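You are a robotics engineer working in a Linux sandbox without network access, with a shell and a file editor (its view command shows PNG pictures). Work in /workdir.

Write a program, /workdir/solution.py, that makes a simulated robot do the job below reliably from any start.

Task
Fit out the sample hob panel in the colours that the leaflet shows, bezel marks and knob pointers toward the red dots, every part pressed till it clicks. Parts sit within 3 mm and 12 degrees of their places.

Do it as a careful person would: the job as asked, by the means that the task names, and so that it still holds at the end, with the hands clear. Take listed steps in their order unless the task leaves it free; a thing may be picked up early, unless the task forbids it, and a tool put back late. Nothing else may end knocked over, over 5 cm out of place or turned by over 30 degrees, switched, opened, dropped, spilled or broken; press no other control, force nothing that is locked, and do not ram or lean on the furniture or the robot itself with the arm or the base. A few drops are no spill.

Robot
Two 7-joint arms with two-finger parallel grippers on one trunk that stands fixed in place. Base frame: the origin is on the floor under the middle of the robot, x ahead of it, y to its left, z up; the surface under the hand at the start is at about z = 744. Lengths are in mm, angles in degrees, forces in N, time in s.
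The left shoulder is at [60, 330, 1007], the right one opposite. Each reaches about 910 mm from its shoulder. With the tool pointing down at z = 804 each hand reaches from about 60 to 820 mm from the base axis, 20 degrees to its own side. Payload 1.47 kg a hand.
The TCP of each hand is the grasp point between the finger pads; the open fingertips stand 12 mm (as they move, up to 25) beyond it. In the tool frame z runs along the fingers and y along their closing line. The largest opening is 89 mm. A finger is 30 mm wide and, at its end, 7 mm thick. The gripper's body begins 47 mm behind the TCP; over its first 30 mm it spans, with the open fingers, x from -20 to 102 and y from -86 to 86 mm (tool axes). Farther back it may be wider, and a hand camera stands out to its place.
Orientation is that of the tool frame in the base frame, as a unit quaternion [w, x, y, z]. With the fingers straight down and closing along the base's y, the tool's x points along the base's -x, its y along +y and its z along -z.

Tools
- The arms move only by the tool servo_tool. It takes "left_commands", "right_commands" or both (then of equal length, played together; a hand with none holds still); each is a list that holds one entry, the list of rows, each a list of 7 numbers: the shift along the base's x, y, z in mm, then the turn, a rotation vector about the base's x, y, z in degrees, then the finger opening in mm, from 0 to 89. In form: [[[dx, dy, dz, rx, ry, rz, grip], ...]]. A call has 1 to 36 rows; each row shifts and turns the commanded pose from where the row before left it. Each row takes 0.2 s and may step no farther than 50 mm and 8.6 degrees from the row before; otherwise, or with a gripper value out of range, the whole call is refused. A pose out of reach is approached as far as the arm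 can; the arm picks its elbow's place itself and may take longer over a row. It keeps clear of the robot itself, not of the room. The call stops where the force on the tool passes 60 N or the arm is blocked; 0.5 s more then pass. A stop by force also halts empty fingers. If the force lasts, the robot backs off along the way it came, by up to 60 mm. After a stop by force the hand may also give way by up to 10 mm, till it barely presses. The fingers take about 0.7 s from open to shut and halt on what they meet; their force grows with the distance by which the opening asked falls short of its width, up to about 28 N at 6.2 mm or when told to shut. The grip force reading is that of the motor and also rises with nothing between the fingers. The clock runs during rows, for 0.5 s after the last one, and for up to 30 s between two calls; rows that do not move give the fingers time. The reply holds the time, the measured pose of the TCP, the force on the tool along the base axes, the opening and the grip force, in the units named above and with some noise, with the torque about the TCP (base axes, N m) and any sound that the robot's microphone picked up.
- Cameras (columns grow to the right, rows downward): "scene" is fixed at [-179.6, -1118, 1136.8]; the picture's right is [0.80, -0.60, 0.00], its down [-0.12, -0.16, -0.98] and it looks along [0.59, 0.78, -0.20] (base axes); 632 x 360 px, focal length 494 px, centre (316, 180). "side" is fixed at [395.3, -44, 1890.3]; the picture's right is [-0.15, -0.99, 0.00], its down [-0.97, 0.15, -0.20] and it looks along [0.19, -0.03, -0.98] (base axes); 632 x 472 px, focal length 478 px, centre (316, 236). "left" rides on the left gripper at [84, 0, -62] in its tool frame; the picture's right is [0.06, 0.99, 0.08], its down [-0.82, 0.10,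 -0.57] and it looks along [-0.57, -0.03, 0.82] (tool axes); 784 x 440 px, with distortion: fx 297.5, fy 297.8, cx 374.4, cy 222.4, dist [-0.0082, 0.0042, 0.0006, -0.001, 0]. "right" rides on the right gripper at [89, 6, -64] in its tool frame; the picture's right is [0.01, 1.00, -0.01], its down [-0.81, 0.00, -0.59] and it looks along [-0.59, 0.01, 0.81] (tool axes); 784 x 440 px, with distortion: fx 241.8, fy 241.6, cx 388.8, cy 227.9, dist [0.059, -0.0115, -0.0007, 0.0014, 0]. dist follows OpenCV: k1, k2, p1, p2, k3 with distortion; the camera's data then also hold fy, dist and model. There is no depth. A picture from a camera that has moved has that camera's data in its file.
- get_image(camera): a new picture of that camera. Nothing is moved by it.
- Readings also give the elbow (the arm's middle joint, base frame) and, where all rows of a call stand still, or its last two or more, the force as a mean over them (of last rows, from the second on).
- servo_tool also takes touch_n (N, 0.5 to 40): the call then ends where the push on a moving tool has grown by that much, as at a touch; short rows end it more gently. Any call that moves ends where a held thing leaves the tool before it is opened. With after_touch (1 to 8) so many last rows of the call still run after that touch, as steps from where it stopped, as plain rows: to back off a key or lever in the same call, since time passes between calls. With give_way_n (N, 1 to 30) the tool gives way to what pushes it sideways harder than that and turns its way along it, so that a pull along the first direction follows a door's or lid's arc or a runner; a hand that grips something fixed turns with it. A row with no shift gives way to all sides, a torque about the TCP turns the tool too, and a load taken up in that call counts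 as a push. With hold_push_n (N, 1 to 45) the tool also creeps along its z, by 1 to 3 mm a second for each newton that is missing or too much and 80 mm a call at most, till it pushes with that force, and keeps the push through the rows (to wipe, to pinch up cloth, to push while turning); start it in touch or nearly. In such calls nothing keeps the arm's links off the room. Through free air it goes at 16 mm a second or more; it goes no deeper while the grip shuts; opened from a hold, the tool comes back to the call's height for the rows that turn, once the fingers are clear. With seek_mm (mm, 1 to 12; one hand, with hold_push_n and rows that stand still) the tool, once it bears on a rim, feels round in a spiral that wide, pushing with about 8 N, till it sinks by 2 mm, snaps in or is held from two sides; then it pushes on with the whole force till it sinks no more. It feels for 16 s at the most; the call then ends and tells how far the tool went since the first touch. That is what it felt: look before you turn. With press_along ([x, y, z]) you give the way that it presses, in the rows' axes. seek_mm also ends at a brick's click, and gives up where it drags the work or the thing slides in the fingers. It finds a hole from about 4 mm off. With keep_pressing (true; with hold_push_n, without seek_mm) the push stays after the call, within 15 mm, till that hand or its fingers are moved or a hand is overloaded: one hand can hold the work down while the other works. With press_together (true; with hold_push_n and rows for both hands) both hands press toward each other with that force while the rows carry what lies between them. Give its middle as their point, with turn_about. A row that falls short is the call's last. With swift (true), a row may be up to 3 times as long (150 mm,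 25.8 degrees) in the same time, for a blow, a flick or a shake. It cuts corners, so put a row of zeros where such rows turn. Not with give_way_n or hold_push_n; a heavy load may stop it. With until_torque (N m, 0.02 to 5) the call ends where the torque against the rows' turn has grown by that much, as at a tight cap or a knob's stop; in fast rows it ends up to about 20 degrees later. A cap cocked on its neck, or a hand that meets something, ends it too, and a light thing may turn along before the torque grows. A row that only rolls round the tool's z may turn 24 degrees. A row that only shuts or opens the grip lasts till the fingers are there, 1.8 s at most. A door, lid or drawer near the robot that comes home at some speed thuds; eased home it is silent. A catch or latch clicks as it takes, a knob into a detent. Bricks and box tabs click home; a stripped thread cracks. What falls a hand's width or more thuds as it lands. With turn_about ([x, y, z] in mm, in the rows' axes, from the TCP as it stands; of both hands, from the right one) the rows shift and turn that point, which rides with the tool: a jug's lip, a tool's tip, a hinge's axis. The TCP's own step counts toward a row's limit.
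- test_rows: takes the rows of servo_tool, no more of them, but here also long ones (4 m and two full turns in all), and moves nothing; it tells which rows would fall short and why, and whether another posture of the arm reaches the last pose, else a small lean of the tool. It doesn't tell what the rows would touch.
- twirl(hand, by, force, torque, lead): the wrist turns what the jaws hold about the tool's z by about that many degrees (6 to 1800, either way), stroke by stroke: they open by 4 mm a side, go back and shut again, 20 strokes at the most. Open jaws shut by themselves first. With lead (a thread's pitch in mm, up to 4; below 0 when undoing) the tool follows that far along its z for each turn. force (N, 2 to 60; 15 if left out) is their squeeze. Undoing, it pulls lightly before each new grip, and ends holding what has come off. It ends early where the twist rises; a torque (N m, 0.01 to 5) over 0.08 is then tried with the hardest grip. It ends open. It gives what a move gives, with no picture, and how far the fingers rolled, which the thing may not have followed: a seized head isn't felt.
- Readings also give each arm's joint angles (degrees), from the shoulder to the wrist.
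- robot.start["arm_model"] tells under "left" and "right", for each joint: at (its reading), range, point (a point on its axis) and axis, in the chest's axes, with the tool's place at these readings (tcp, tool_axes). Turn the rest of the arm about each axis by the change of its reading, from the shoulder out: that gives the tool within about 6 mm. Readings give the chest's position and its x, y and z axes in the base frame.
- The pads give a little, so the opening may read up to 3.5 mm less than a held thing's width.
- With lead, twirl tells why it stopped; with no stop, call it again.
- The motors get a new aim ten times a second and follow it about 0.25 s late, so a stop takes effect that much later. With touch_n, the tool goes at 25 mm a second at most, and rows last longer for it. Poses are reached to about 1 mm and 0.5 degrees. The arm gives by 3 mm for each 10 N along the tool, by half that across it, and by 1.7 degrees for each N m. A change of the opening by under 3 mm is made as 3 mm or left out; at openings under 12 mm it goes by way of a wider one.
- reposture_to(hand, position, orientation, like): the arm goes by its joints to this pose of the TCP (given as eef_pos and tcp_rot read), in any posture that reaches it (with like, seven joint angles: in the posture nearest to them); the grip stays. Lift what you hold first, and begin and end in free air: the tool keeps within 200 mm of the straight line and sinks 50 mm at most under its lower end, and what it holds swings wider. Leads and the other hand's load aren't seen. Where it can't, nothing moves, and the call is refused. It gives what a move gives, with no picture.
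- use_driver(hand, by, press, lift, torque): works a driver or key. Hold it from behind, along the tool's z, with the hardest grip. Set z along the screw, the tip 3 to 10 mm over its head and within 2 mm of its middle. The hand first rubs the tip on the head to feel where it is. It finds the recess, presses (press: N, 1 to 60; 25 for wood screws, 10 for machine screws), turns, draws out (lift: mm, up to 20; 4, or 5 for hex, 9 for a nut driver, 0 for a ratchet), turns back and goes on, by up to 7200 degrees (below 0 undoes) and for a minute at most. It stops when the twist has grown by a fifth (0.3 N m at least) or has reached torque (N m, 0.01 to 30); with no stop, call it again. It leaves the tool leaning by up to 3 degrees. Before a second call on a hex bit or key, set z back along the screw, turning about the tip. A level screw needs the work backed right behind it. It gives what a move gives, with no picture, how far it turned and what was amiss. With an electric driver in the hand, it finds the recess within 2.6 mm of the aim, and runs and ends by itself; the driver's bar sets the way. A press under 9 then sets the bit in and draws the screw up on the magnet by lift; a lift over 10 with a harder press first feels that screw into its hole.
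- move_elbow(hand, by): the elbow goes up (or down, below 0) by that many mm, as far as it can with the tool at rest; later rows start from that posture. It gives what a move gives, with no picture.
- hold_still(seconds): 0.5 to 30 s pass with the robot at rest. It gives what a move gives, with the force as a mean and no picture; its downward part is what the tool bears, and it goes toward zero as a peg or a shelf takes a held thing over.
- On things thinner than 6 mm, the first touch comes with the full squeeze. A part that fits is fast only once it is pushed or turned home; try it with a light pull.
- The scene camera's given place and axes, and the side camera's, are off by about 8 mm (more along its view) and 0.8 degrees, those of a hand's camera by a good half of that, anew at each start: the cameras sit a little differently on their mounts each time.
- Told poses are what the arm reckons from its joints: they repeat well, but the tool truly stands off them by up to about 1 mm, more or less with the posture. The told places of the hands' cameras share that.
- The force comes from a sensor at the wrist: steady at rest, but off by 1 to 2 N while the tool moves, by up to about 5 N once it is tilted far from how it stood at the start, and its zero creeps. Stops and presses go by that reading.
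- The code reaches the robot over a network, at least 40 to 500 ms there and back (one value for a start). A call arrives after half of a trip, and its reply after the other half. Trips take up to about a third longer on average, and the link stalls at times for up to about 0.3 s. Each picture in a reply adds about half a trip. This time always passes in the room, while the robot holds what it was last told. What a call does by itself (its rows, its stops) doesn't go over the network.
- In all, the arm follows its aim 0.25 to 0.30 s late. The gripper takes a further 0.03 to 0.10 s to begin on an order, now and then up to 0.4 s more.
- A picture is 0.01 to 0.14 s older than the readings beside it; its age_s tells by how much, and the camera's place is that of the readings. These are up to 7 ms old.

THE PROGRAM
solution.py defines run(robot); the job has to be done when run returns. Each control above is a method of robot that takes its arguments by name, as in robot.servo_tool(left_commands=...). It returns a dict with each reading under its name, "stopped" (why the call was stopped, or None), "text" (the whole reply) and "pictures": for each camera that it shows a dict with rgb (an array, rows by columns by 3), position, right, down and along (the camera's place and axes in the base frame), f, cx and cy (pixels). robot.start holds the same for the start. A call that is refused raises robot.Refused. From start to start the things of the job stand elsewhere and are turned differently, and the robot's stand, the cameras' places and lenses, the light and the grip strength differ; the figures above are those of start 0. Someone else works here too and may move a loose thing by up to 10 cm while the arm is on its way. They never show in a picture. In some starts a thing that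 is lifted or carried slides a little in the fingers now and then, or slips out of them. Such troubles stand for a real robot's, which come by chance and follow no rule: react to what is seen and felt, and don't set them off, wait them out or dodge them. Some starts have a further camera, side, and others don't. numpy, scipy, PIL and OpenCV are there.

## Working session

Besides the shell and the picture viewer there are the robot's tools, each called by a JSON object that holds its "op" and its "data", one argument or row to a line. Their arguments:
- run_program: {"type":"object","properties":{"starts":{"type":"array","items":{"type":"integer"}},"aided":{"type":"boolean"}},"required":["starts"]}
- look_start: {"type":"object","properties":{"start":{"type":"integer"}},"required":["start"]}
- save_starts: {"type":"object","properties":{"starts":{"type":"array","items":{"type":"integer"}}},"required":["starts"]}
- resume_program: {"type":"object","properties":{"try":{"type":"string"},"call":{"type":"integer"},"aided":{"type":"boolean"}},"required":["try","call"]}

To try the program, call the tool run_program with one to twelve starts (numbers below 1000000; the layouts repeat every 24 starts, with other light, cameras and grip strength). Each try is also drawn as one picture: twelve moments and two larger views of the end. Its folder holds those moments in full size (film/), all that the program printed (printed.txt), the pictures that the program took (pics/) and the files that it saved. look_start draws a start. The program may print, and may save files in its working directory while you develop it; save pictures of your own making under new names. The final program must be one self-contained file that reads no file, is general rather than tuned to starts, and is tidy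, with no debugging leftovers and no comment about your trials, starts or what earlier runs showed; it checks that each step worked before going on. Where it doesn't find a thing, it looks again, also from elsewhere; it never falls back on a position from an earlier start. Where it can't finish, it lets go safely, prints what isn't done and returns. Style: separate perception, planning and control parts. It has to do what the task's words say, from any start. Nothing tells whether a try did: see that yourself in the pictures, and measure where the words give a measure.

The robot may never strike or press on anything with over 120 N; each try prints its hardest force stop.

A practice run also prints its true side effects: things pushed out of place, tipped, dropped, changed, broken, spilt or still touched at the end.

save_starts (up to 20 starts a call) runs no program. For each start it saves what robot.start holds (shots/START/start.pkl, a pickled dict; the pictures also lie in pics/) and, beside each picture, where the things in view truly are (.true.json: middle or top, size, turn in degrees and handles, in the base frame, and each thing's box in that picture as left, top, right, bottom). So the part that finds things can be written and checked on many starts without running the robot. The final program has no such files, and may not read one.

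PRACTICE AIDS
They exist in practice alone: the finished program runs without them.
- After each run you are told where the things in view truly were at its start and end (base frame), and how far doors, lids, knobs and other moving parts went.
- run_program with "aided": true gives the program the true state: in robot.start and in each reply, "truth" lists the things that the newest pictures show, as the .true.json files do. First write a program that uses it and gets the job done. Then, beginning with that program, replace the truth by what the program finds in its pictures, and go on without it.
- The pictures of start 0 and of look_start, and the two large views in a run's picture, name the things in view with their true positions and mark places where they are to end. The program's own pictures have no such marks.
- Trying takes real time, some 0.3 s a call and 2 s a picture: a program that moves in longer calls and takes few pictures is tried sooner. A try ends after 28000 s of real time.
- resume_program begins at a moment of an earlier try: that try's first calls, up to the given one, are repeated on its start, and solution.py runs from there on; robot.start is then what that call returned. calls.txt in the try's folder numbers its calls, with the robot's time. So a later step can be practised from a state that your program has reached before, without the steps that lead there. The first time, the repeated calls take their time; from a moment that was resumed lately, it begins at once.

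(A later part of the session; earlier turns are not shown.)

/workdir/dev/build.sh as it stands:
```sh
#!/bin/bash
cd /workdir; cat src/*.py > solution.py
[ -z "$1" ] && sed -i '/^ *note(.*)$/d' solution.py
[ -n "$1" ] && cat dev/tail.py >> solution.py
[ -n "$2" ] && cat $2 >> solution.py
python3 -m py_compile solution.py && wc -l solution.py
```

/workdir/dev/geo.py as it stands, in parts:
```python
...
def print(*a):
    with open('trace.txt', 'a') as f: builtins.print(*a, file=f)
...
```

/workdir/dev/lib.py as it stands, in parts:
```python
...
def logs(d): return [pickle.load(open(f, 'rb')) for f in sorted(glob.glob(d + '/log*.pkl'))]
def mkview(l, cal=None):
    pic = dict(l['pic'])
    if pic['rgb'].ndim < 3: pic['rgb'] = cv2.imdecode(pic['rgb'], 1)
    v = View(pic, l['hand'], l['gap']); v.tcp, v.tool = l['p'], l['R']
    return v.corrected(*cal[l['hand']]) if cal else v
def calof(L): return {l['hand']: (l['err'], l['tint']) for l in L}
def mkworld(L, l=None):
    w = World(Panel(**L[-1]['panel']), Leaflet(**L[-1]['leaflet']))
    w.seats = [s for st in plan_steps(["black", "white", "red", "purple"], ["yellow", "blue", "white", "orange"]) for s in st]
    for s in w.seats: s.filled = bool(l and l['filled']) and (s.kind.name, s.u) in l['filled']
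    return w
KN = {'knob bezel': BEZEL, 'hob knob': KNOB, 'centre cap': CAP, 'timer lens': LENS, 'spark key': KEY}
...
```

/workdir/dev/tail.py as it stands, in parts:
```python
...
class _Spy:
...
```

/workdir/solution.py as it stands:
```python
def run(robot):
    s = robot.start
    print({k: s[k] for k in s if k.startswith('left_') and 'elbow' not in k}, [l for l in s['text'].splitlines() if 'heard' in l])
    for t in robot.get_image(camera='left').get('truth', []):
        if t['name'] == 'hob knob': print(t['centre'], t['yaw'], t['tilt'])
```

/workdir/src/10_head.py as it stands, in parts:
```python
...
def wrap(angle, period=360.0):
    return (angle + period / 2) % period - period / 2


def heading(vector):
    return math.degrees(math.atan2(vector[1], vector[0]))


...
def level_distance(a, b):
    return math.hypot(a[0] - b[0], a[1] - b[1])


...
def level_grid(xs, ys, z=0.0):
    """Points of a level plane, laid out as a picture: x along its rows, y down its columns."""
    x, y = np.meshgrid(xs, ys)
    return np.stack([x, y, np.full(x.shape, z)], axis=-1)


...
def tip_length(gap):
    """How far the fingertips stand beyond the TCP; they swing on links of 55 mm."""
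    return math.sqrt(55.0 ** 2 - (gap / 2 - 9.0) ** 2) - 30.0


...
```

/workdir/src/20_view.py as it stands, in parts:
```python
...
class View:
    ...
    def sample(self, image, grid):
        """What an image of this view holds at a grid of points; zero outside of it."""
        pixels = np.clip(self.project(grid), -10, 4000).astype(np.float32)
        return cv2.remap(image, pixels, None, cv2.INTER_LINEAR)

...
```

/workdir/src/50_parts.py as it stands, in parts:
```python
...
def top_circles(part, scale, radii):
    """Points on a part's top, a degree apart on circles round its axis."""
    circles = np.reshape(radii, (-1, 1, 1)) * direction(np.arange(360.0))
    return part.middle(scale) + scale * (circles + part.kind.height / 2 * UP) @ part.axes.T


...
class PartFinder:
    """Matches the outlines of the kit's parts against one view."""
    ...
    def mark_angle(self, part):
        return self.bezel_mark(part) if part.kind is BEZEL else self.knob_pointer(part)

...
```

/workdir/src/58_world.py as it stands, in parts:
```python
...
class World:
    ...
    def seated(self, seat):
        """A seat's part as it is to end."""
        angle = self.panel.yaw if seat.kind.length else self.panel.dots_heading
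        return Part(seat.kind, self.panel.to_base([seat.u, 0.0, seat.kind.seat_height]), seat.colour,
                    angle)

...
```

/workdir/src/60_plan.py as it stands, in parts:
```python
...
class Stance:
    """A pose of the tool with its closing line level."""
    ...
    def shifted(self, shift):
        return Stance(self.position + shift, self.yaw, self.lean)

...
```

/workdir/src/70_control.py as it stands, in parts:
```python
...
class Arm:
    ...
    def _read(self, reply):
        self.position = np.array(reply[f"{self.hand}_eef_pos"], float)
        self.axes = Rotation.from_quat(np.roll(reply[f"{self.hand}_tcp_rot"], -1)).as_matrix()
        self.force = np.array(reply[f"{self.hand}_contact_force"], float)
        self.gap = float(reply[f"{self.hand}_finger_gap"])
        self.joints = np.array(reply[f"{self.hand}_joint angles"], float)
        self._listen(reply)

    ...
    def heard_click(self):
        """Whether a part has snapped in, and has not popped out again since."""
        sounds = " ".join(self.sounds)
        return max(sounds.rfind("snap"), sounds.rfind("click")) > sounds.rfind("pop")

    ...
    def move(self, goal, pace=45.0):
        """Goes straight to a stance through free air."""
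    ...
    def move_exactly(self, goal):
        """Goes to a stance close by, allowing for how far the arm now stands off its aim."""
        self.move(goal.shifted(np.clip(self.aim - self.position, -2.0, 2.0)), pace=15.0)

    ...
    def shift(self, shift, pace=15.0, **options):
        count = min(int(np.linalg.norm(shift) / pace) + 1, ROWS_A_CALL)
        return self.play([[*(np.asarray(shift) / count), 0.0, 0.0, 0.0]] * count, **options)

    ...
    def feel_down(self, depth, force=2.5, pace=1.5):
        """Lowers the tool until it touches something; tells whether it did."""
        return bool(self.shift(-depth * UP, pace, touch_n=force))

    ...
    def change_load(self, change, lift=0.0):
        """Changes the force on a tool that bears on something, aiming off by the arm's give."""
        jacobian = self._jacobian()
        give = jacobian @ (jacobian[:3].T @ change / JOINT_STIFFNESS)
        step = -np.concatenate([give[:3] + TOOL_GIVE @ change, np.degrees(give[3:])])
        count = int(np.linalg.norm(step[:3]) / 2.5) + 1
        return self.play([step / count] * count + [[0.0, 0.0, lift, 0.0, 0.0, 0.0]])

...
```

```bash
cd /workdir && cat > dev/t10.py <<'E'
exec(open('/workdir/dev/lib.py').read())
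rows=[]
for d in sorted(sum([glob.glob(f'/workdir/runs/{r}_*') for r in sys.argv[1:]],[])):
    L=logs(d)
    if not L or not L[-1]['panel']: continue
    cal=calof(L); w=mkworld(L)
    for i,l in enumerate(L):
        if l['tag']!='align' or not l['truth']: continue
        cands=[t for t in l['truth'] if t['name'] in('hob knob','knob bezel') and level_distance(t['centre'],l['p'])<8]
        if not cands: continue
        t=max(cands,key=lambda t:t['centre'][2]); kind=KN[t['name']]
        seat=min([s for s in w.seats if s.kind is kind],key=lambda s:level_distance(w.seated(s).foot,l['p']))
        part=w.seated(seat); part.foot=part.foot+CLICK_TRAVEL*UP
        a=PartFinder(mkview(l,cal),w.scale).mark_angle(part)
        later=[x for m in L[i+1:] if m['truth'] for x in m['truth'] if x['name']==t['name'] and level_distance(x['centre'],t['centre'])<5]
        true=wrap(t['yaw']+90-part.angle)
        nxt=L[i+1]['tag'] if i+1<len(L) else ''
        rows.append(dict(run=d.split('/')[-1],i=i+1,name=seat.name,kind=kind.name,hand=l['hand'],true=true,meas=None if a is None else wrap(a-part.angle),turn=wrap(later[0]['yaw']-t['yaw']) if later and nxt!='align' else None, dz=t['centre'][2]-(later[-1]['centre'][2] if later else 0), cam=wrap(heading(mkview(l,cal).position-part.foot)-part.angle)))
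pickle.dump(rows,open('/workdir/dev/rows.pkl','wb'))
for k in('bezel','knob'):
    R=[r for r in rows if r['kind']==k and r['meas'] is not None]
    e=np.array([r['meas']-r['true'] for r in R]); tr=np.array([r['turn'] for r in R if r['turn'] is not None])
    print(k,len(R),'meas err mean/sd/max',e.mean().round(2),e.std().round(2),np.sort(np.abs(e))[-6:].round(1),'true sd',np.std([r['true'] for r in R]).round(2),'turn',np.unique(tr,return_counts=True))
    for r in R:
        if abs(r['meas']-r['true'])>2.8 or abs(r['turn'] or 0)>2 or abs(r['true'])>5: print('  ',{k:(round(float(v),1) if isinstance(v,float) else v) for k,v in r.items()})
E
python3 dev/t10.py 012 013 014 015 016 017 021 027
```

```text
bezel 171 meas err mean/sd/max -0.26 1.24 [3. 3. 3. 3. 4. 4.] true sd 1.43 turn (array([-2., -1.,  0.,  1.]), array([  1,  12, 146,  11]))
   {'run': '013_start5', 'i': 21, 'name': 'bezel at place 4', 'kind': 'bezel', 'hand': 'right', 'true': -0.3, 'meas': -4.3, 'turn': 0.0, 'dz': 1.0, 'cam': -85.6}
   {'run': '014_start14', 'i': 24, 'name': 'bezel at place 2', 'kind': 'bezel', 'hand': 'right', 'true': -0.2, 'meas': 2.8, 'turn': 0.0, 'dz': 0.0, 'cam': 58.3}
   {'run': '016_start113', 'i': 21, 'name': 'bezel at place 1', 'kind': 'bezel', 'hand': 'left', 'true': -0.2, 'meas': -4.2, 'turn': 0.0, 'dz': 0.0, 'cam': -60.3}
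   {'run': '021_start132', 'i': 25, 'name': 'bezel at place 1', 'kind': 'bezel', 'hand': 'left', 'true': -1.9, 'meas': -4.9, 'turn': 0.0, 'dz': 1.0, 'cam': -74.3}
   {'run': '027_start1010', 'i': 23, 'name': 'bezel at place 2', 'kind': 'bezel', 'hand': 'left', 'true': -1.0, 'meas': -4.0, 'turn': 0.0, 'dz': 0.0, 'cam': -81.3}
   {'run': '027_start206', 'i': 28, 'name': 'bezel at place 4', 'kind': 'bezel', 'hand': 'right', 'true': 2.2, 'meas': -0.8, 'turn': 0.0, 'dz': 1.0, 'cam': 99.9}
   {'run': '027_start222', 'i': 23, 'name': 'bezel at place 4', 'kind': 'bezel', 'hand': 'right', 'true': -3.0, 'meas': -6.0, 'turn': None, 'dz': 1.0, 'cam': -81.3}
   {'run': '027_start222', 'i': 24, 'name': 'bezel at place 4', 'kind': 'bezel', 'hand': 'right', 'true': 4.0, 'meas': 1.0, 'turn': 0.0, 'dz': 1.0, 'cam': -75.4}
knob 169 meas err mean/sd/max -0.01 1.62 [3.5 3.5 3.5 4.  5.  6. ] true sd 1.52 turn (array([-2., -1.,  0.,  1.]), array([  1,  15, 140,   9]))
   {'run': '012_start3', 'i': 44, 'name': 'white knob at place 2', 'kind': 'knob', 'hand': 'left', 'true': 5.9, 'meas': 4.4, 'turn': 0.0, 'dz': 2.0, 'cam': -30.3}
   {'run': '012_start6', 'i': 41, 'name': 'white knob at place 2', 'kind': 'knob', 'hand': 'left', 'true': 1.6, 'meas': -1.4, 'turn': 0.0, 'dz': 1.0, 'cam': -39.3}
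   {'run': '013_start8', 'i': 158, 'name': 'black knob at place 1', 'kind': 'knob', 'hand': 'left', 'true': 9.8, 'meas': 8.8, 'turn': None, 'dz': 1.0, 'cam': 21.0}
   {'run': '015_start114', 'i': 52, 'name': 'white knob at place 2', 'kind': 'knob', 'hand': 'left', 'true': 0.6, 'meas': -2.9, 'turn': 0.0, 'dz': 1.0, 'cam': -35.9}
   {'run': '017_start126', 'i': 45, 'name': 'red knob at place 3', 'kind': 'knob', 'hand': 'right', 'true': 5.8, 'meas': 6.3, 'turn': None, 'dz': 1.0, 'cam': 0.1}
   {'run': '017_start126', 'i': 58, 'name': 'white knob at place 2', 'kind': 'knob', 'hand': 'left', 'true': 0.8, 'meas': -2.7, 'turn': 1.0, 'dz': 1.0, 'cam': -44.8}
   {'run': '017_start126', 'i': 60, 'name': 'purple knob at place 4', 'kind': 'knob', 'hand': 'left', 'true': 0.8, 'meas': 4.8, 'turn': -1.0, 'dz': 1.0, 'cam': -44.2}
   {'run': '017_start128', 'i': 71, 'name': 'purple knob at place 4', 'kind': 'knob', 'hand': 'right', 'true': -0.5, 'meas': -3.5, 'turn': 0.0, 'dz': 1.0, 'cam': 37.8}
   {'run': '021_start131', 'i': 38, 'name': 'purple knob at place 4', 'kind': 'knob', 'hand': 'left', 'true': -1.6, 'meas': 1.4, 'turn': 0.0, 'dz': 2.0, 'cam': 1.6}
   {'run': '027_start1010', 'i': 34, 'name': 'white knob at place 2', 'kind': 'knob', 'hand': 'right', 'true': 0.0, 'meas': -3.5, 'turn': 0.0, 'dz': 0.0, 'cam': -44.7}
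   {'run': '027_start1038', 'i': 34, 'name': 'purple knob at place 4', 'kind': 'knob', 'hand': 'right', 'true': 1.1, 'meas': -1.9, 'turn': 0.0, 'dz': 1.0, 'cam': 36.8}
   {'run': '027_start1038', 'i': 36, 'name': 'white knob at place 2', 'kind': 'knob', 'hand': 'left', 'true': 1.1, 'meas': -4.9, 'turn': 0.0, 'dz': 1.0, 'cam': -43.3}
   {'run': '027_start206', 'i': 33, 'name': 'white knob at place 2', 'kind': 'knob', 'hand': 'right', 'true': -0.8, 'meas': 2.7, 'turn': 0.0, 'dz': 2.0, 'cam': 40.3}
   {'run': '027_start222', 'i': 40, 'name': 'purple knob at place 4', 'kind': 'knob', 'hand': 'right', 'true': 3.0, 'meas': -2.0, 'turn': 0.0, 'dz': 1.0, 'cam': 38.7}
   {'run': '027_start222', 'i': 42, 'name': 'white knob at place 2', 'kind': 'knob', 'hand': 'left', 'true': 1.0, 'meas': -2.0, 'turn': 0.0, 'dz': 1.0, 'cam': -43.0}
```

{"op": "resume_program", "data": {
  "try": "028_start288013",
  "call": 257,
  "aided": true
}}

```text
start 288013: the program ran to its end; ended at 441 s after 1 calls; force stops 0; side effects: hob knob0 is still touched; picture: runs/034_start288013/film.png
truly, at the start (base frame, mm): knob bezel middle [491.0, 30.0, 735.0], turned 98.0 degrees; knob bezel middle [415.0, 206.0, 735.0], turned -103.0 degrees; knob bezel middle [701.0, 226.0, 735.0], turned -23.0 degrees; knob bezel middle [662.0, 318.0, 735.0], turned 26.0 degrees; hob knob middle [467.0, -339.0, 743.0], turned -51.0 degrees; hob knob middle [657.0, -194.0, 743.0], turned -74.0 degrees; hob knob middle [518.0, -467.0, 743.0], turned 119.0 degrees; hob knob middle [456.0, -219.0, 743.0], turned -157.0 degrees; centre cap middle [682.0, -29.0, 736.0], turned -90.0 degrees; centre cap middle [434.0, 311.0, 736.0], turned -85.0 degrees; centre cap middle [632.0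, -24.0, 736.0], turned 140.0 degrees; centre cap middle [692.0, 148.0, 736.0], turned 149.0 degrees; timer lens middle [672.0, -425.0, 737.0], turned 25.0 degrees; spark key middle [631.0, -295.0, 738.0], turned -57.0 degrees
truly, at the end (base frame, mm): knob bezel middle [567.0, -39.0, 756.0], turned -91.0 degrees; knob bezel middle [568.0, 29.0, 756.0], turned -90.0 degrees; knob bezel middle [569.0, 97.0, 756.0], turned -92.0 degrees; knob bezel middle [569.0, 165.0, 756.0], turned -92.0 degrees; hob knob middle [570.0, 165.0, 775.0], turned -79.0 degrees; hob knob middle [569.0, 97.0, 774.0], turned -90.0 degrees; hob knob middle [568.0, 29.0, 774.0], turned -93.0 degrees; hob knob middle [567.0, -39.0, 774.0], turned -90.0 degrees; centre cap middle [682.0, -29.0, 736.0], turned -90.0 degrees; centre cap middle [434.0, 311.0, 736.0], turned -85.0 degrees; centre cap middle [632.0, -24.0, 736.0], turned 140.0 degrees; centre cap middle [692.0, 148.0, 736.0], turned 149.0 degrees; timer lens middle [672.0, -425.0, 737.0], turned 25.0 degrees; spark key middle [631.0, -295.0, 738.0], turned -57.0 degrees; leaflet middle [909.0, 72.0, 865.0], turned -89.0 degrees
{'left_eef_pos': [569.3, 165.0, 810.0], 'left_tcp_rot': [-0.001, 0.79, -0.613, 0.001], 'left_contact_force': [-1.2, 0.0, 9.9], 'left_wrist_torque': [-0.01, -0.02, 0.01], 'left_finger_gap': 0.0, 'left_grip_force': 22.4, 'left_joint angles': [-7.1, 26.9, 27.0, 112.1, -17.2, 44.7, -46.0]} []
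[570.0, 165.0, 775.0] -80.0 1
[569.0, 97.0, 774.0] -90.0 0
[568.0, 29.0, 774.0] -93.0 0
[567.0, -39.0, 774.0] -90.0 0
```

```bash
cd /workdir && python3 - <<'E'
import pickle, json
m=pickle.load(open('shots/0/start.pkl','rb'))['arm_model']
open('dev/mkarm.py','w').write('''

_MODEL=%r
def mkarm(robot, hand, grip=None):
    arm=Arm.__new__(Arm); arm.robot=_Spy(robot); arm.hand=hand; arm.model=_MODEL[hand]
    arm.load=None; arm.sounds=[]; arm._read(robot.start); arm.aim,arm.aim_axes=arm.position,arm.axes; arm.grip=arm.gap if grip is None else grip
    return arm
def true_of(robot, hand, name, near):
    return min([t for t in robot.get_image(camera=hand)['truth'] if t['name']==name], key=lambda t: level_distance(t['centre'], near))
''' % json.loads(json.dumps(m, default=lambda o: o.tolist())))
E
cat dev/mkarm.py > dev/e4.py; cat >> dev/e4.py <<'E'
def run(robot):
    arm=mkarm(robot,'left'); rng=np.random.default_rng(1); c=np.array([569.3,165.2,0.0]); topz=810.2-tip_length(0.0)
    y=true_of(robot,'left','hob knob',c)['yaw']
    for name,gap,rel in (('shut',0.0,-75.0),('open',16.0,0.0)):
        out=[]
        for k in range(14):
            top=Stance(c+[*rng.uniform(-.7,.7,2),topz+tip_length(gap)], y+90+rel)
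            arm.grip=gap; arm.move(top.shifted(16*UP)); arm.move_exactly(top.shifted(10*UP)); arm.feel_down(13.0)
            zero=arm.force
            for f in (10.,18.): arm.change_load(f*UP-(arm.force-zero))
            arm.change_load(zero-arm.force,lift=8.0)
            n=true_of(robot,'left','hob knob',c)['yaw']; out.append(int(n-y)); y=n
            if arm.heard_click(): print('clicked'); break
        arm.shift(20*UP)
        print(name,out)
E
dev/build.sh dev dev/e4.py
```

```text
2432 solution.py
```

{"op": "resume_program", "data": {
  "try": "028_start288013",
  "call": 252,
  "aided": true
}}

```text
start 288013: the program ran to its end; ended at 692 s after 199 calls; force stops 0; side effects: none; picture: runs/035_start288013/film.png
truly, at the start (base frame, mm): knob bezel middle [491.0, 30.0, 735.0], turned 98.0 degrees; knob bezel middle [415.0, 206.0, 735.0], turned -103.0 degrees; knob bezel middle [701.0, 226.0, 735.0], turned -23.0 degrees; knob bezel middle [662.0, 318.0, 735.0], turned 26.0 degrees; hob knob middle [467.0, -339.0, 743.0], turned -51.0 degrees; hob knob middle [657.0, -194.0, 743.0], turned -74.0 degrees; hob knob middle [518.0, -467.0, 743.0], turned 119.0 degrees; hob knob middle [456.0, -219.0, 743.0], turned -157.0 degrees; centre cap middle [682.0, -29.0, 736.0], turned -90.0 degrees; centre cap middle [434.0, 311.0, 736.0], turned -85.0 degrees; centre cap middle [632.0, -24.0, 736.0], turned 140.0 degrees; centre cap middle [692.0, 148.0, 736.0], turned 149.0 degrees; timer lens middle [672.0, -425.0, 737.0], turned 25.0 degrees; spark key middle [631.0, -295.0, 738.0], turned -57.0 degrees
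truly, at the end (base frame, mm): knob bezel middle [567.0, -39.0, 756.0], turned -91.0 degrees; knob bezel middle [568.0, 29.0, 756.0], turned -90.0 degrees; knob bezel middle [569.0, 97.0, 756.0], turned -92.0 degrees; knob bezel middle [569.0, 165.0, 756.0], turned -92.0 degrees; hob knob middle [569.0, 166.0, 775.0], turned -90.0 degrees; hob knob middle [569.0, 97.0, 774.0], turned -90.0 degrees; hob knob middle [568.0, 29.0, 774.0], turned -93.0 degrees; hob knob middle [567.0, -39.0, 774.0], turned -90.0 degrees; centre cap middle [682.0, -29.0, 736.0], turned -90.0 degrees; centre cap middle [434.0, 311.0, 736.0], turned -85.0 degrees; centre cap middle [632.0, -24.0, 736.0], turned 140.0 degrees; centre cap middle [692.0, 148.0, 736.0], turned 149.0 degrees; timer lens middle [672.0, -425.0, 737.0], turned 25.0 degrees; spark key middle [631.0, -295.0, 738.0], turned -57.0 degrees; leaflet middle [909.0, 72.0, 865.0], turned -89.0 degrees
shut [0, -1, 0, 15, -3, 1, -7, 0, 4, -1, 0, -1, 0, -1]
open [0, -1, -1, 0, 0, -1, 0, -1, -1, 0, 0, 0, -1, -1]
```

```bash
cd /workdir && sed -i "s/(('shut',0.0,-75.0),('open',16.0,0.0))/(('open16',16.0,0.0),('open20',20.0,0.0),('open24',24.0,0.0))/; s/range(14)/range(25)/; s/y+90+rel)/y+90+rel+rng.uniform(-6,6))/; s/default_rng(1)/default_rng(2)/; s/uniform(-.7,.7,2)/uniform(-1,1,2)/" dev/e4.py && dev/build.sh dev dev/e4.py
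```

```text
2432 solution.py
```

{"op": "resume_program", "data": {
  "try": "028_start288013",
  "call": 252,
  "aided": true
}}

```text
start 288013: the program ran to its end; ended at 1124 s after 531 calls; force stops 0; side effects: none; picture: runs/036_start288013/film.png
truly, at the start (base frame, mm): knob bezel middle [491.0, 30.0, 735.0], turned 98.0 degrees; knob bezel middle [415.0, 206.0, 735.0], turned -103.0 degrees; knob bezel middle [701.0, 226.0, 735.0], turned -23.0 degrees; knob bezel middle [662.0, 318.0, 735.0], turned 26.0 degrees; hob knob middle [467.0, -339.0, 743.0], turned -51.0 degrees; hob knob middle [657.0, -194.0, 743.0], turned -74.0 degrees; hob knob middle [518.0, -467.0, 743.0], turned 119.0 degrees; hob knob middle [456.0, -219.0, 743.0], turned -157.0 degrees; centre cap middle [682.0, -29.0, 736.0], turned -90.0 degrees; centre cap middle [434.0, 311.0, 736.0], turned -85.0 degrees; centre cap middle [632.0, -24.0, 736.0], turned 140.0 degrees; centre cap middle [692.0, 148.0, 736.0], turned 149.0 degrees; timer lens middle [672.0, -425.0, 737.0], turned 25.0 degrees; spark key middle [631.0, -295.0, 738.0], turned -57.0 degrees
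truly, at the end (base frame, mm): knob bezel middle [567.0, -39.0, 756.0], turned -91.0 degrees; knob bezel middle [568.0, 29.0, 756.0], turned -90.0 degrees; knob bezel middle [569.0, 97.0, 756.0], turned -92.0 degrees; knob bezel middle [569.0, 165.0, 756.0], turned -92.0 degrees; hob knob middle [569.0, 166.0, 775.0], turned -96.0 degrees; hob knob middle [569.0, 97.0, 774.0], turned -90.0 degrees; hob knob middle [568.0, 29.0, 774.0], turned -93.0 degrees; hob knob middle [567.0, -39.0, 774.0], turned -90.0 degrees; centre cap middle [682.0, -29.0, 736.0], turned -90.0 degrees; centre cap middle [434.0, 311.0, 736.0], turned -85.0 degrees; centre cap middle [632.0, -24.0, 736.0], turned 140.0 degrees; centre cap middle [692.0, 148.0, 736.0], turned 149.0 degrees; timer lens middle [672.0, -425.0, 737.0], turned 25.0 degrees; spark key middle [631.0, -295.0, 738.0], turned -57.0 degrees; leaflet middle [909.0, 72.0, 865.0], turned -89.0 degrees
open16 [-1, -1, 0, -1, 0, -1, 0, -1, 0, 0, -1, 0, -1, 0, -1, 0, 0, 0, -1, 0, -1, -2, -1, 0, 0]
open20 [0, 0, 0, 1, -1, 0, 0, 0, 0, 0, 0, 0, 0, 0, 0, -1, 1, 0, 0, 0, 1, 0, 0, 0, -1]
open24 [0, 0, 1, 0, 1, 1, -1, 0, 0, 1, 1, 0, 0, 1, 0, 0, 1, 1, 1, 0, 0, 0, 0, 1, -3]
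```

```bash
cd /workdir && cat > dev/t11.py <<'E'
exec(open('/workdir/dev/lib.py').read())
cases=[]
for d in sorted(sum([glob.glob(f'/workdir/runs/{r}_*') for r in sys.argv[1:]],[])):
    L=logs(d)
    if not L or not L[-1]['panel']: continue
    cal=calof(L); w=mkworld(L)
    for i,l in enumerate(L):
        if l['tag']!='align' or not l['truth']: continue
        cands=[t for t in l['truth'] if t['name'] in('hob knob','knob bezel') and level_distance(t['centre'],l['p'])<8]
        if not cands: continue
        t=max(cands,key=lambda t:t['centre'][2]); kind=KN[t['name']]
        seat=min([s for s in w.seats if s.kind is kind],key=lambda s:level_distance(w.seated(s).foot,l['p']))
        part=w.seated(seat); part.foot=part.foot+CLICK_TRAVEL*UP
        cases.append((d.split('/')[-1],i+1,l,cal,w.scale,part,wrap(t['yaw']+90-part.angle)))
def centred(self, part, radii):
    span=np.arange(-2.5,2.6,0.2); shifts=level_grid(span,span).reshape(-1,3)
    score=0
    for radius in radii:
        inner,outer=(self.view.sample(self.hues.level, circle[::4]+shifts[:,None]) for circle in top_circles(part,self.scale,[radius-0.5,radius+0.5]))
        score=score+np.sqrt(np.abs(outer-inner)).mean(axis=1)
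    return replace(part,foot=part.foot+shifts[score.argmax()]), score.max()
def one(c):
    run,i,l,cal,s,part,true=c; f=PartFinder(mkview(l,cal),s); out=[wrap(f.mark_angle(part)-part.angle)-true]; sc=[]; sh=[]
    for radii in ([(9.7,),(10.,),(10.3,),(10.6,),(10.3,16.5)] if part.kind.name=='knob' else [(14.7,),(15.0,),(15.3,),(15.6,),(15.9,)]):
        p,k=centred(f,part,radii); a=f.mark_angle(p); out.append(99 if a is None else wrap(a-part.angle)-true); sc.append(k); sh.append(np.linalg.norm(p.foot-part.foot))
    return part.kind.name,part.colour,wrap(heading(f.view.position-part.foot)-part.angle),out,sc,sh,run,i
def job(k): return one(cases[k])
import multiprocessing as mp
cv2.setNumThreads(1)
R=mp.Pool().map(job,range(len(cases)))
pickle.dump(R,open('/workdir/dev/r11.pkl','wb'))
for k,col in (('bezel',''),('knob','black'),('knob','white'),('knob','red'),('knob','purple')):
  for lo,hi in ((0,25),(25,180)):
    r=[x for x in R if x[0]==k and x[1]==col and lo<=abs(x[2])<hi]; e=np.array([x[3] for x in r])
    print(k,col,lo,len(r),'rms',np.sqrt((e**2).mean(0)),'max',np.abs(e).max(0),'score',np.mean([x[4] for x in r],0),'shift max',np.max([x[5] for x in r],0))
E
nproc; time python3 dev/t11.py 012 013 014 015 016 017 021 027
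```

```text
2
bezel  0 39 rms [1.12 0.62 0.66 0.78 0.96 2.47] max [2. 1. 1. 1. 2. 5.] score [0.91 0.86 0.73 0.58 0.49] shift max [2.28 2.1  2.1  1.84 2.5 ]
bezel  25 132 rms [1.31 0.99 0.89 0.72 0.75 2.28] max [4. 2. 2. 2. 4. 5.] score [0.91 0.88 0.76 0.61 0.5 ] shift max [2.02 2.02 1.92 2.02 2.6 ]
knob black 0 30 rms [1.15 0.83 0.73 0.68 0.73 0.71] max [2.5 2.  1.5 1.5 2.  1.5] score [0.65 0.67 0.65 0.59 1.16] shift max [1.96 2.16 2.32 2.55 2.12]
knob black 25 15 rms [1.71 1.67 1.73 1.77 1.71 1.64] max [2.5 3.  3.  3.5 4.5 3.5] score [0.71 0.72 0.67 0.58 1.21] shift max [2.28 2.37 2.37 2.92 2.55]
knob white 0 21 rms [1.35 0.94 0.94 1.01 1.35 1.08] max [2.5 1.5 1.5 2.  3.  3. ] score [0.52 0.53 0.49 0.43 0.91] shift max [1.58 1.5  1.5  1.27 1.5 ]
knob white 25 20 rms [2.73 2.38 2.52 2.45 2.44 2.5 ] max [6. 5. 5. 5. 5. 5.] score [0.52 0.54 0.51 0.46 0.87] shift max [2.14 2.02 2.02 1.48 2.1 ]
knob red 0 25 rms [1.06 0.63 0.66 0.66 0.61 0.85] max [2. 1. 1. 1. 1. 2.] score [0.51 0.52 0.5  0.45 0.82] shift max [2.37 2.55 2.55 2.73 2.64]
knob red 25 18 rms [1.2  0.7  0.81 0.93 0.99 1.2 ] max [2.5 1.5 1.5 2.  2.  2.5] score [0.54 0.55 0.52 0.47 0.82] shift max [1.56 1.56 1.56 1.42 1.42]
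knob purple 0 23 rms [1.24 0.6  0.72 0.68 0.74 0.72] max [3.  1.5 1.5 1.5 1.5 2. ] score [0.56 0.58 0.54 0.48 0.88] shift max [2.21 2.28 2.28 2.21 2.28]
knob purple 25 17 rms [2.25 1.25 1.12 1.08 1.08 1.14] max [5.  2.5 2.5 2.5 2.  2.5] score [0.54 0.56 0.54 0.49 0.86] shift max [2.4  2.4  2.4  2.35 2.66]
real	0m35.888s
user	0m47.173s
sys	0m4.128s
```

```bash
cd /workdir && cat src/55_stray.py; grep -n "on_table\|plan_view" src/*.py; python3 - <<'E'
import cv2, numpy as np, pickle
out=[]
for i in range(24):
    s=pickle.load(open(f'shots/{i}/start.pkl','rb'))
    p=s['pictures']['left']; rgb=p['rgb']
    xs=np.arange(0,600,2.);ys=np.arange(-300,700,2.)
    X,Y=np.meshgrid(xs,ys); P=np.stack([X,Y,X*0+742],-1)-p['position']
    l=P@np.column_stack([p['right'],p['down'],p['along']]); u=l[...,0]/l[...,2]*p['f']+p['cx']; v=l[...,1]/l[...,2]*p['f']+p['cy']
    im=cv2.remap(rgb,np.float32(u),np.float32(v),1)[...,::-1].copy()
    for x in (200,270): cv2.line(im,(x//2,0),(x//2,500),(0,0,255),1)
    out.append(cv2.resize(im,None,fx=.6,fy=.6))
cv2.imwrite('view/a.png',np.vstack([np.hstack(out[r:r+8]) for r in (0,8,16)]))
E
```

```text
# ---- A part that was dropped, and may lie anywhere and on any side --------------------


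class StrayFinder:
    """Looks for one part in several views, by the pixels that have its look and nothing explains."""

    CROP = 181  # pixels across the piece of each view in which a pose is fitted

    def __init__(self, views, world, wanted):
        self.views, self.world, self.wanted = views, world, wanted
        self.hues = [Hues(view) for view in views]
        self.likeness = [self._likeness(view, hues) for view, hues in zip(views, self.hues)]

    def _likeness(self, view, hues):
        """How much each pixel looks like the part, and whether that pixel counts."""
        world, look = self.world, self.wanted.look
        layer = surface_layers(hues)["ringed" if self.wanted.kind is KEY else look] * (1 - hues.shadow)
        seen = hues.seen * view.cover(world.lookalikes(look), 3)
        if self.wanted.kind is BEZEL:
            off_plate = view.cover([world.panel.plate], 2)
            layer = layer * np.maximum(off_plate, self._outlined(view, off_plate))
            layer = np.maximum(layer, 0.4 * (1 - off_plate))
        if self.wanted.kind is KEY:
            seen = seen * view.cover(world.lookalikes("warm"), 3)
        if self.wanted.kind is LENS:
            seen = seen * (1 - hues.pale * view.cover([world.panel.plate], 2))  # glare
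        return np.maximum(layer, 0.3 * hues.shadow), seen

    def evidence(self, z):
        """For each view: up to 1 where a pixel speaks for a part at a height, -1 where against."""
        world = self.world
        screens = [solid for solid in (world.panel.body, *world.solids(world.things()))
                   if solid[:, 2].max() > z]
        return [np.float32((np.maximum(2 * layer, 0.8 - 0.8 * view.cover(screens, 1)) - 1) * seen)
                for view, (layer, seen) in zip(self.views, self.likeness)]

    def _outlined(self, view, off_plate):
        """What stands out from the grey plate by its edges alone."""
        panel = self.world.panel
        level = np.log(view.rgb + 8.0).mean(axis=-1)
        detail = cv2.GaussianBlur(level, (0, 0), 1.0) - cv2.GaussianBlur(level, (0, 0), 3.0)
        known = panel.black_pieces + panel.details + self.world.lookalikes("grey")
        plain = view.cover(known, 8) * view.unhidden(8) * (1 - off_plate)
        edges = (np.hypot(*np.gradient(detail)) > 0.015) * plain
        off_bosses = view.cover(panel.bosses, 3)
        reach = 8.0 * view.focal[0] / (view.position - panel.origin)[2]
        edges = np.uint8(np.maximum(edges, 1 - off_bosses))
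        return cv2.erode(cv2.dilate(edges, disc(reach)), disc(reach + 3)) * off_bosses

    def places(self, centre, reach):
        """Where, round a point, the views agree on something of the part's size; the best first."""
        step, world = 2.0, self.world
        span = np.arange(-reach, reach, step)
        spot = np.float32(disc(0.8 * world.scale * self.wanted.kind.width / 2 / step))
        found, evidence = [], self.evidence(world.table_z)
        for height in np.arange(10.0, 75.0, 10.0):
            grid = at_height(centre, world.table_z + height) + level_grid(span, span)
            votes = np.array([view.sample(image, grid) for view, image in zip(self.views, evidence)])
            votes = votes.sum(axis=0) / (np.abs(votes).sum(axis=0) + 1.0)
            votes = cv2.filter2D(np.maximum(votes, 0.0), -1, spot / spot.sum())
            peaks = (votes == cv2.dilate(votes, disc(20 / step))) & (votes > 0.1)
            found += [(vote, point) for vote, point in zip(votes[peaks], grid[peaks])
                      if world.on_table(point)
                      and (height < 30.0 or world.clearance(point[None])[0] < 25.0)]
        places = []
        for _, point in sorted(found, key=lambda item: level_distance(item[1], centre) / 1200 - item[0]):
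            if all(level_distance(point, other) > 35.0 for other in places):
                places.append(point)
        return places

    def _silhouette(self, view, corner, part):
        mask = np.zeros((self.CROP, self.CROP), np.uint8)
        middle, shape = part.middle(self.world.scale), part.shape(self.world.scale)
        if part.kind is BEZEL:
            # Its mirror-like wall can't be told from the table, so only one face counts.
            face = np.split(shape[0], 2)[int(part.axes[:, 2] @ (view.position - middle) > 0)] + middle
            bore = face + (face.mean(axis=0) - face) * (1 - BEZEL_BORE / BEZEL.radius)
            fill_hull(mask, view.project(face) - corner)
            fill_hull(mask, view.project(bore) - corner, 0)
        else:
            for piece in view.project(middle + shape):
                fill_hull(mask, piece - corner)
        return mask

    def _print_on_top(self, part):
        """How much speaks for a bezel's mark or the key's ring being on this end of it."""
        scale, total = self.world.scale, 0.0
        for view, hues in zip(self.views, self.hues):
            ray = view.position - part.middle(scale)
            if part.kind is BEZEL:
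                sign = bezel_redness(view, part, scale).max() / MARK_REDNESS
            else:
                sign = view.sample(hues.warm, top_circles(part, scale, range(1, 10))).mean() / 0.12
            total += (min(sign, 2.0) - 1.0) * ramp(part.axes[:, 2] @ ray / np.linalg.norm(ray), 0.1, 0.6)
        return total

    def _right_way_round(self, part):
        """A part whose ends have one outline, turned as its print says; and how much says so."""
        ends = [part, replace(part, tilt=part.tilt + 180.0)]
        if part.kind in (BEZEL, KEY):
            return max(((end, self._print_on_top(end)) for end in ends), key=lambda end: end[1])
        return ends[int(part.kind is LENS and part.axes[2, 2] < 0.0)], 0.0

    def _settled(self, part):
        """The part laid flat and on the table if it nearly is so, with its mark's heading."""
        scale, table_z = self.world.scale, self.world.table_z
        middle, axes = part.middle(scale), part.axes
        tilt = math.degrees(math.acos(np.clip(axes[2, 2], -1.0, 1.0)))
        if abs(wrap(tilt, 180.0)) < 170.0 / part.kind.radius:
            part = replace(part, angle=heading(axes[:, 0]), tilt=180.0 * (tilt > 90.0), spin=0.0)
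        else:
            part = replace(part, angle=heading(axes[:, 2]), tilt=tilt,
                           spin=heading(axes[2] * [-1.0, 1.0, 0.0]))
        foot = middle + part.shape(scale)[..., 2].min() * UP
        part.foot = at_height(foot, table_z) if foot[2] < table_z + 3.0 else foot
        if part.kind.pointed and not part.tilt:
            marks = [PartFinder(view, scale).mark_angle(part) for view in self.views]
            part.angle = heading(sum((direction(mark) for mark in marks if mark is not None), UP))
        return part

    def pose(self, place):
        """The part near a place, in the pose whose silhouettes fit the views best."""
        world, size, is_round = self.world, self.CROP, not self.wanted.kind.length
        corners = [np.round(view.project(place)) - size // 2 for view in self.views]
        evidence = self.evidence(place[2] + 4.0 if world.near_panel(place, 0.0) else world.table_z)
        crops = np.array([cv2.warpAffine(image, np.column_stack([np.eye(2), -corner]), (size, size))
                          for image, corner in zip(evidence, corners)])
        area = sum(np.pi * (view.focal[0] * world.scale * self.wanted.kind.width / 2
                            / np.linalg.norm(view.position - place)) ** 2 for view in self.views)

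        def posed(x):
            part = replace(self.wanted, angle=4 * x[3], tilt=4 * x[4], spin=4 * x[5])
            part.foot = place + x[:3] + part.shape(world.scale)[..., 2].min() * UP
            return part

        def silhouettes(part):
            return [self._silhouette(view, corner, part) for view, corner in zip(self.views, corners)]

        def misfit(x):
            part = posed(x)
            sunk = max(world.table_z - 1.0 - part.foot[2], 0.0)
            return 0.02 * sunk - (crops * silhouettes(part)).sum() / area

        def improve(x, free, step, tries):
            ways = np.eye(6)[free]
            simplex = step * np.vstack([np.zeros(len(free)), np.eye(len(free))])
            fit = minimize(lambda y: misfit(x + y @ ways), simplex[0], method="Nelder-Mead",
                           options={"initial_simplex": simplex, "maxfev": tries})
            return x + fit.x @ ways

        def fit_from(tilt, floor=None):
            """The best pose at a tilt on a level floor, or without a floor, at about that tilt."""
            angles = (0,) if is_round and not tilt % 180 else range(0, 360, 45)
            spins = (0,) if is_round or not tilt else (0, 90)
            seeds = box_corners(angles, (tilt,), spins) @ np.eye(6)[3:] / 4
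            shifts, turns = [0, 1, 2], [3, 4] if is_round else [3, 4, 5]
            if floor is not None:
                seeds[:, 2] = [floor - posed(seed).foot[2] for seed in seeds]
                shifts, turns = [0, 1], [3]
            rough = sorted((improve(seed, shifts, 5.0, 30) for seed in seeds), key=misfit)
            finer = min((improve(x, shifts + turns, 4.0, 120) for x in rough[:2]), key=misfit)
            best = improve(finer, shifts + turns, 1.5, 120)
            gap = world.gap_round(posed(best))
            # Any other pose than one of rest needs something to lean on.
            doubt = 3 * max(-gap - 1.5, 0.0) + (4.0 + max(gap - 2.0, 0.0)) * (floor is None)
            part, printed = self._right_way_round(posed(best))
            return misfit(best) + 0.012 * doubt - 0.06 * max(printed, 0.0), part

        floors = [world.table_z, world.panel.origin[2]][:1 + world.near_panel(place, 12.0)]
        fits = [fit_from(*rest) for rest in itertools.product(self.wanted.kind.rests, floors)]
        if world.clearance(place[None])[0] < self.wanted.kind.radius + 15.0:
            fits += [fit_from(tilt) for tilt in (10, 60, 95, 135, 170)]
        for part in world.loosely_seated(self.wanted):
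            if level_distance(part.foot, place) < 25.0:
                fits.append((-(crops * silhouettes(part)).sum() / area - 0.04, part))
        _, part = min(fits, key=lambda fit: fit[0])
        inside = np.array(silhouettes(part)) > 0
        around = ndimage.binary_dilation(inside, disc(6)[None]) & ~inside
        fill, spill = (np.maximum(crops[mask], 0).sum() / (np.abs(crops[mask]).sum() + 0.1 * area)
                       for mask in (inside, around))
        return self._settled(replace(part, score=float(fill - spill)))


src/20_view.py:116:def plan_view(views, layer, z, step):
src/30_panel.py:7:    pale, grid = plan_view(views, lambda hues: hues.pale, z, step)
src/40_leaflet.py:7:    pale, grid = plan_view(views, lambda hues: hues.pale, panel.table_z, step)
src/50_parts.py:146:    def find_all(self, table_z, on_table, palette):
src/50_parts.py:151:        allowed = on_table(grid) & (np.hypot(span[:, None], span) < 1.5 * height)
src/55_stray.py:63:                      if world.on_table(point)
src/58_world.py:61:    def on_table(self, points):
src/58_world.py:137:        seen = finder.find_all(self.table_z, self.on_table, self.palette)
src/60_plan.py:300:    spots = spots[world.on_table(spots)]
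```

View /workdir/view/a.png

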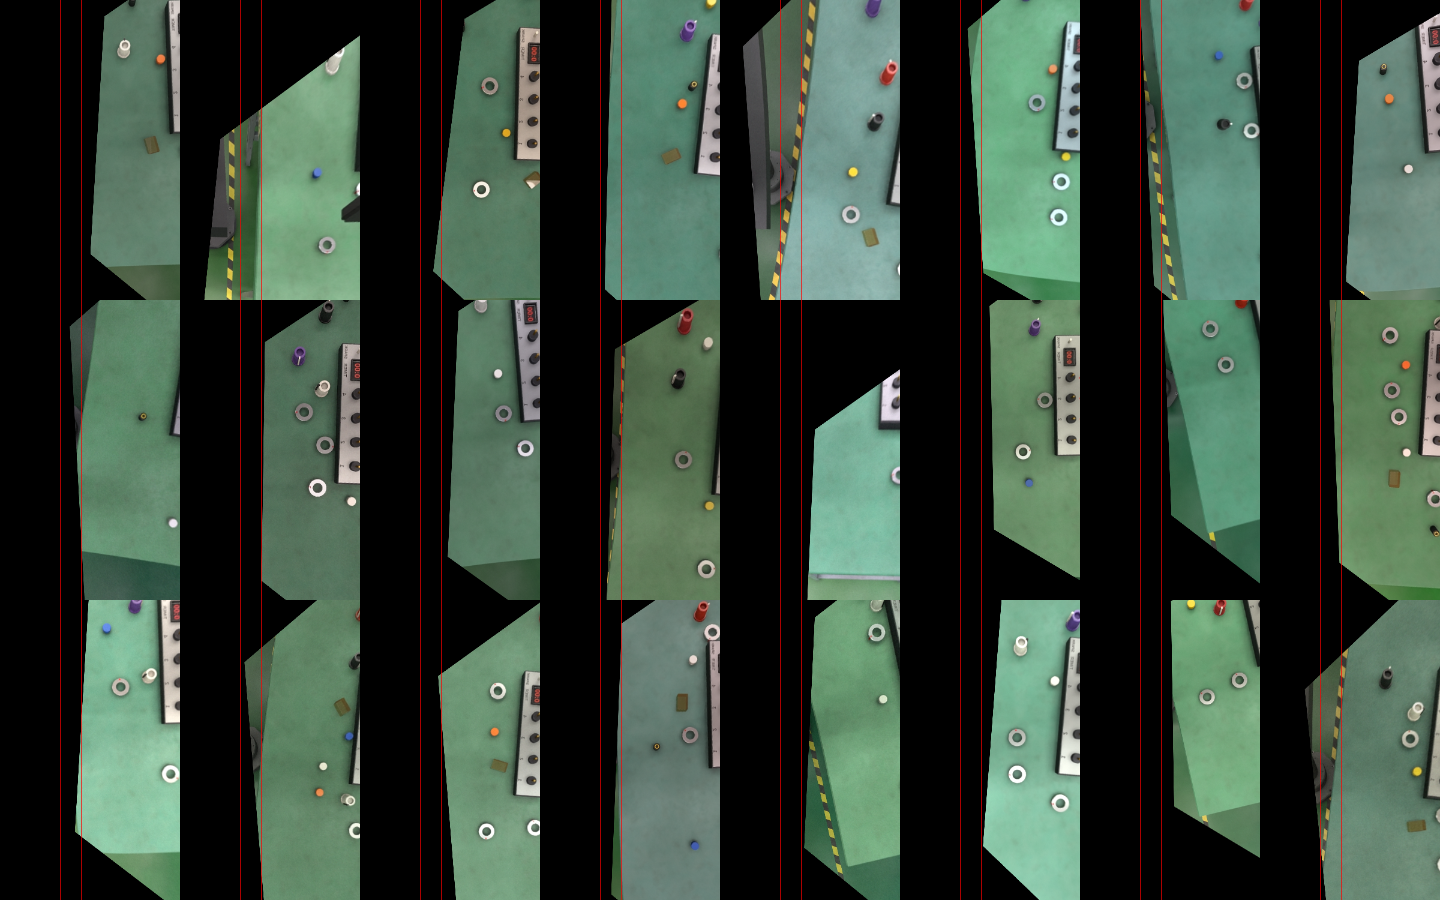

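```bash
cd /workdir && cat runs/028_start96009/printed.txt; cat dev/pics.py; python3 - <<'E'
import glob,json
for f in sorted(glob.glob('runs/028_start96009/pics/*.json')):
    j=json.load(open(f)); n=int(f.split('/')[-1][:3])
    if n>150: print(f.split('/')[-1][:5], [round(x) for x in j['position']], end='; ')
E
```

```text
Trying again: the white knob has slipped out of the fingers.
Trying again: the white knob shows no mark.
Trying again: the timer lens has slipped out of the fingers.
Not done: white knob at place 2, blue cap at place 2.
import json,glob,sys,numpy as np
run,x,y=sys.argv[1],float(sys.argv[2]),float(sys.argv[3])
for f in sorted(glob.glob(f'/workdir/runs/{run}*/pics/*_[lr]*.json')):
    d=json.load(open(f)); p=np.array(d['position']); a=np.array(d['along'])
    if np.hypot(p[0]-x,p[1]-y)<float(sys.argv[4]): print(f.split('/')[-1],p.round(),a.round(2))
160_l [624, 98, 888]; 173_l [409, -25, 884]; 183_l [308, 55, 984]; 185_l [471, -104, 984]; 187_l [630, 58, 984]; 190_l [573, 201, 908]; 192_l [692, 134, 909]; 194_l [504, 81, 908]; 199_l [504, 5, 919]; 201_l [692, 56, 918]; 203_l [572, 123, 919]; 205_l [545, 270, 928]; 210_l [664, 205, 928]; 212_l [476, 152, 928]; 214_l [479, 207, 928]; 216_l [613, 174, 928]; 219_l [646, 307, 928]; 222_l [489, 522, 1079]; 224_l [489, 132, 1080]; 226_l [708, 131, 1081]; 229_l [710, 520, 1080]; 234_r [494, -522, 1080]; 236_r [494, -133, 1079]; 243_r [714, -132, 1080]; 245_r [714, -522, 1080]; 252_l [351, 122, 918]; 256_l [217, 122, 930]; 258_l [283, 174, 929]; 265_l [827, 297, 929]; 268_l [872, 326, 946]; 271_l [850, 375, 930]; 277_l [506, 80, 919]; 279_l [694, 132, 918]; 281_l [574, 199, 919]; 283_l [576, 123, 919]; 285_l [696, 56, 918]; 287_l [508, 4, 919]; 291_l [561, 403, 1104]; 293_l [561, 192, 1104]; 295_l [561, -18,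 1103]; 300_r [563, -398, 1105]; 302_r [562, -188, 1105]; 304_r [563, 22, 1104]; 311_l [353, 122, 918]; 315_l [218, 121, 928]; 318_l [283, 172, 929]; 322_l [572, 125, 909]; 324_l [693, 58, 909]; 326_l [504, 5, 909]; 330_l [500, 154, 909]; 333_l [688, 207, 908]; 335_l [568, 273, 908]; 339_l [571, 194, 908]; 341_l [691, 128, 908]; 343_l [502, 76, 908]; 346_l [435, -152, 884]; 361_l [639, -25, 924]; 374_r [494, -165, 884]; 386_r [688, -146, 883]; 399_r [653, 73, 923]; 412_l [484, -275, 883]; 425_l [649, 255, 924]; 439_l [490, 522, 1080]; 441_l [490, 133, 1080]; 443_l [711, 133, 1080]; 448_l [710, 521, 1079]; 453_r [495, -523, 1080]; 456_r [493, -133, 1080]; 458_r [714, -132, 1081]; 460_r [715, -522, 1080]; 464_l [312, 70, 884]; 467_l [364, 246, 983]; 469_l [366, 17, 984]; 471_l [138, 14, 984]; 476_l [493, 521, 1079]; 478_l [493, 131, 1078]; 480_l [712, 132, 1080]; 483_l [712, 522, 1079]; 488_r [494, -522, 1080]; 490_r [494, -133, 1080]; 492_r [714, -133, 1080]; 497_r [713, -523, 1080]; 504_l [354, 120, 917]; 508_l [220, 120, 929]; 511_l [286, 172, 929]; 518_l [824, 291, 949]; 522_l [888, 331, 969]; 527_l [839, 389, 949]; 532_l [498, 78, 918]; 534_l [687, 131, 918]; 536_l [566, 198, 918]; 538_l [676, 301, 919]; 540_l [643, 167, 919]; 542_l [510, 201, 919]; 545_l [561, 401, 1105]; 547_l [561, 190, 1105]; 549_l [561, -18, 1106]; 555_r [562, -398, 1104]; 557_r [563, -188, 1105]; 559_r [562, 20, 1105]; 566_l [351, 117, 919]; 570_l [217, 116, 931]; 574_l [283, 169, 930]; 579_l [672, 303, 929]; 581_l [638, 169, 930]; 583_l [504, 203, 930]; 586_l [503, 78, 910]; 589_l [692, 131, 910]; 592_l [570, 198, 909]; 595_l [571, 272, 909]; 598_l [692, 205, 908]; 601_l [503, 152, 908]; 605_l [735, 78, 878]; 630_l [628, 356, 879]; 656_l [688, 422, 879]; 682_r [622, -300, 879]; 696_r [819, -273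, 877]; 709_r [767, -190, 876]; 718_r [638, 78, 983]; 720_r [768, -108, 1018]; 722_r [593, -224, 984]; 724_r [625, -239, 898]; 726_r [730, -66, 899]; 728_r [591, -98, 898]; 731_r [667, -94, 878]; 
```

```bash
cd /workdir && python3 - <<'E'
import cv2, numpy as np
ims=[cv2.putText(cv2.resize(cv2.imread(f'runs/028_start96009/pics/{n}_left.png'),None,fx=.62,fy=.62),str(n),(5,20),0,.7,(0,255,255),2) for n in (183,185,187,252,256,258,464,467,471)]
cv2.imwrite('view/a.png',np.vstack([np.hstack(ims[r:r+3]) for r in (0,3,6)]))
E
```

```text
(no output)
```

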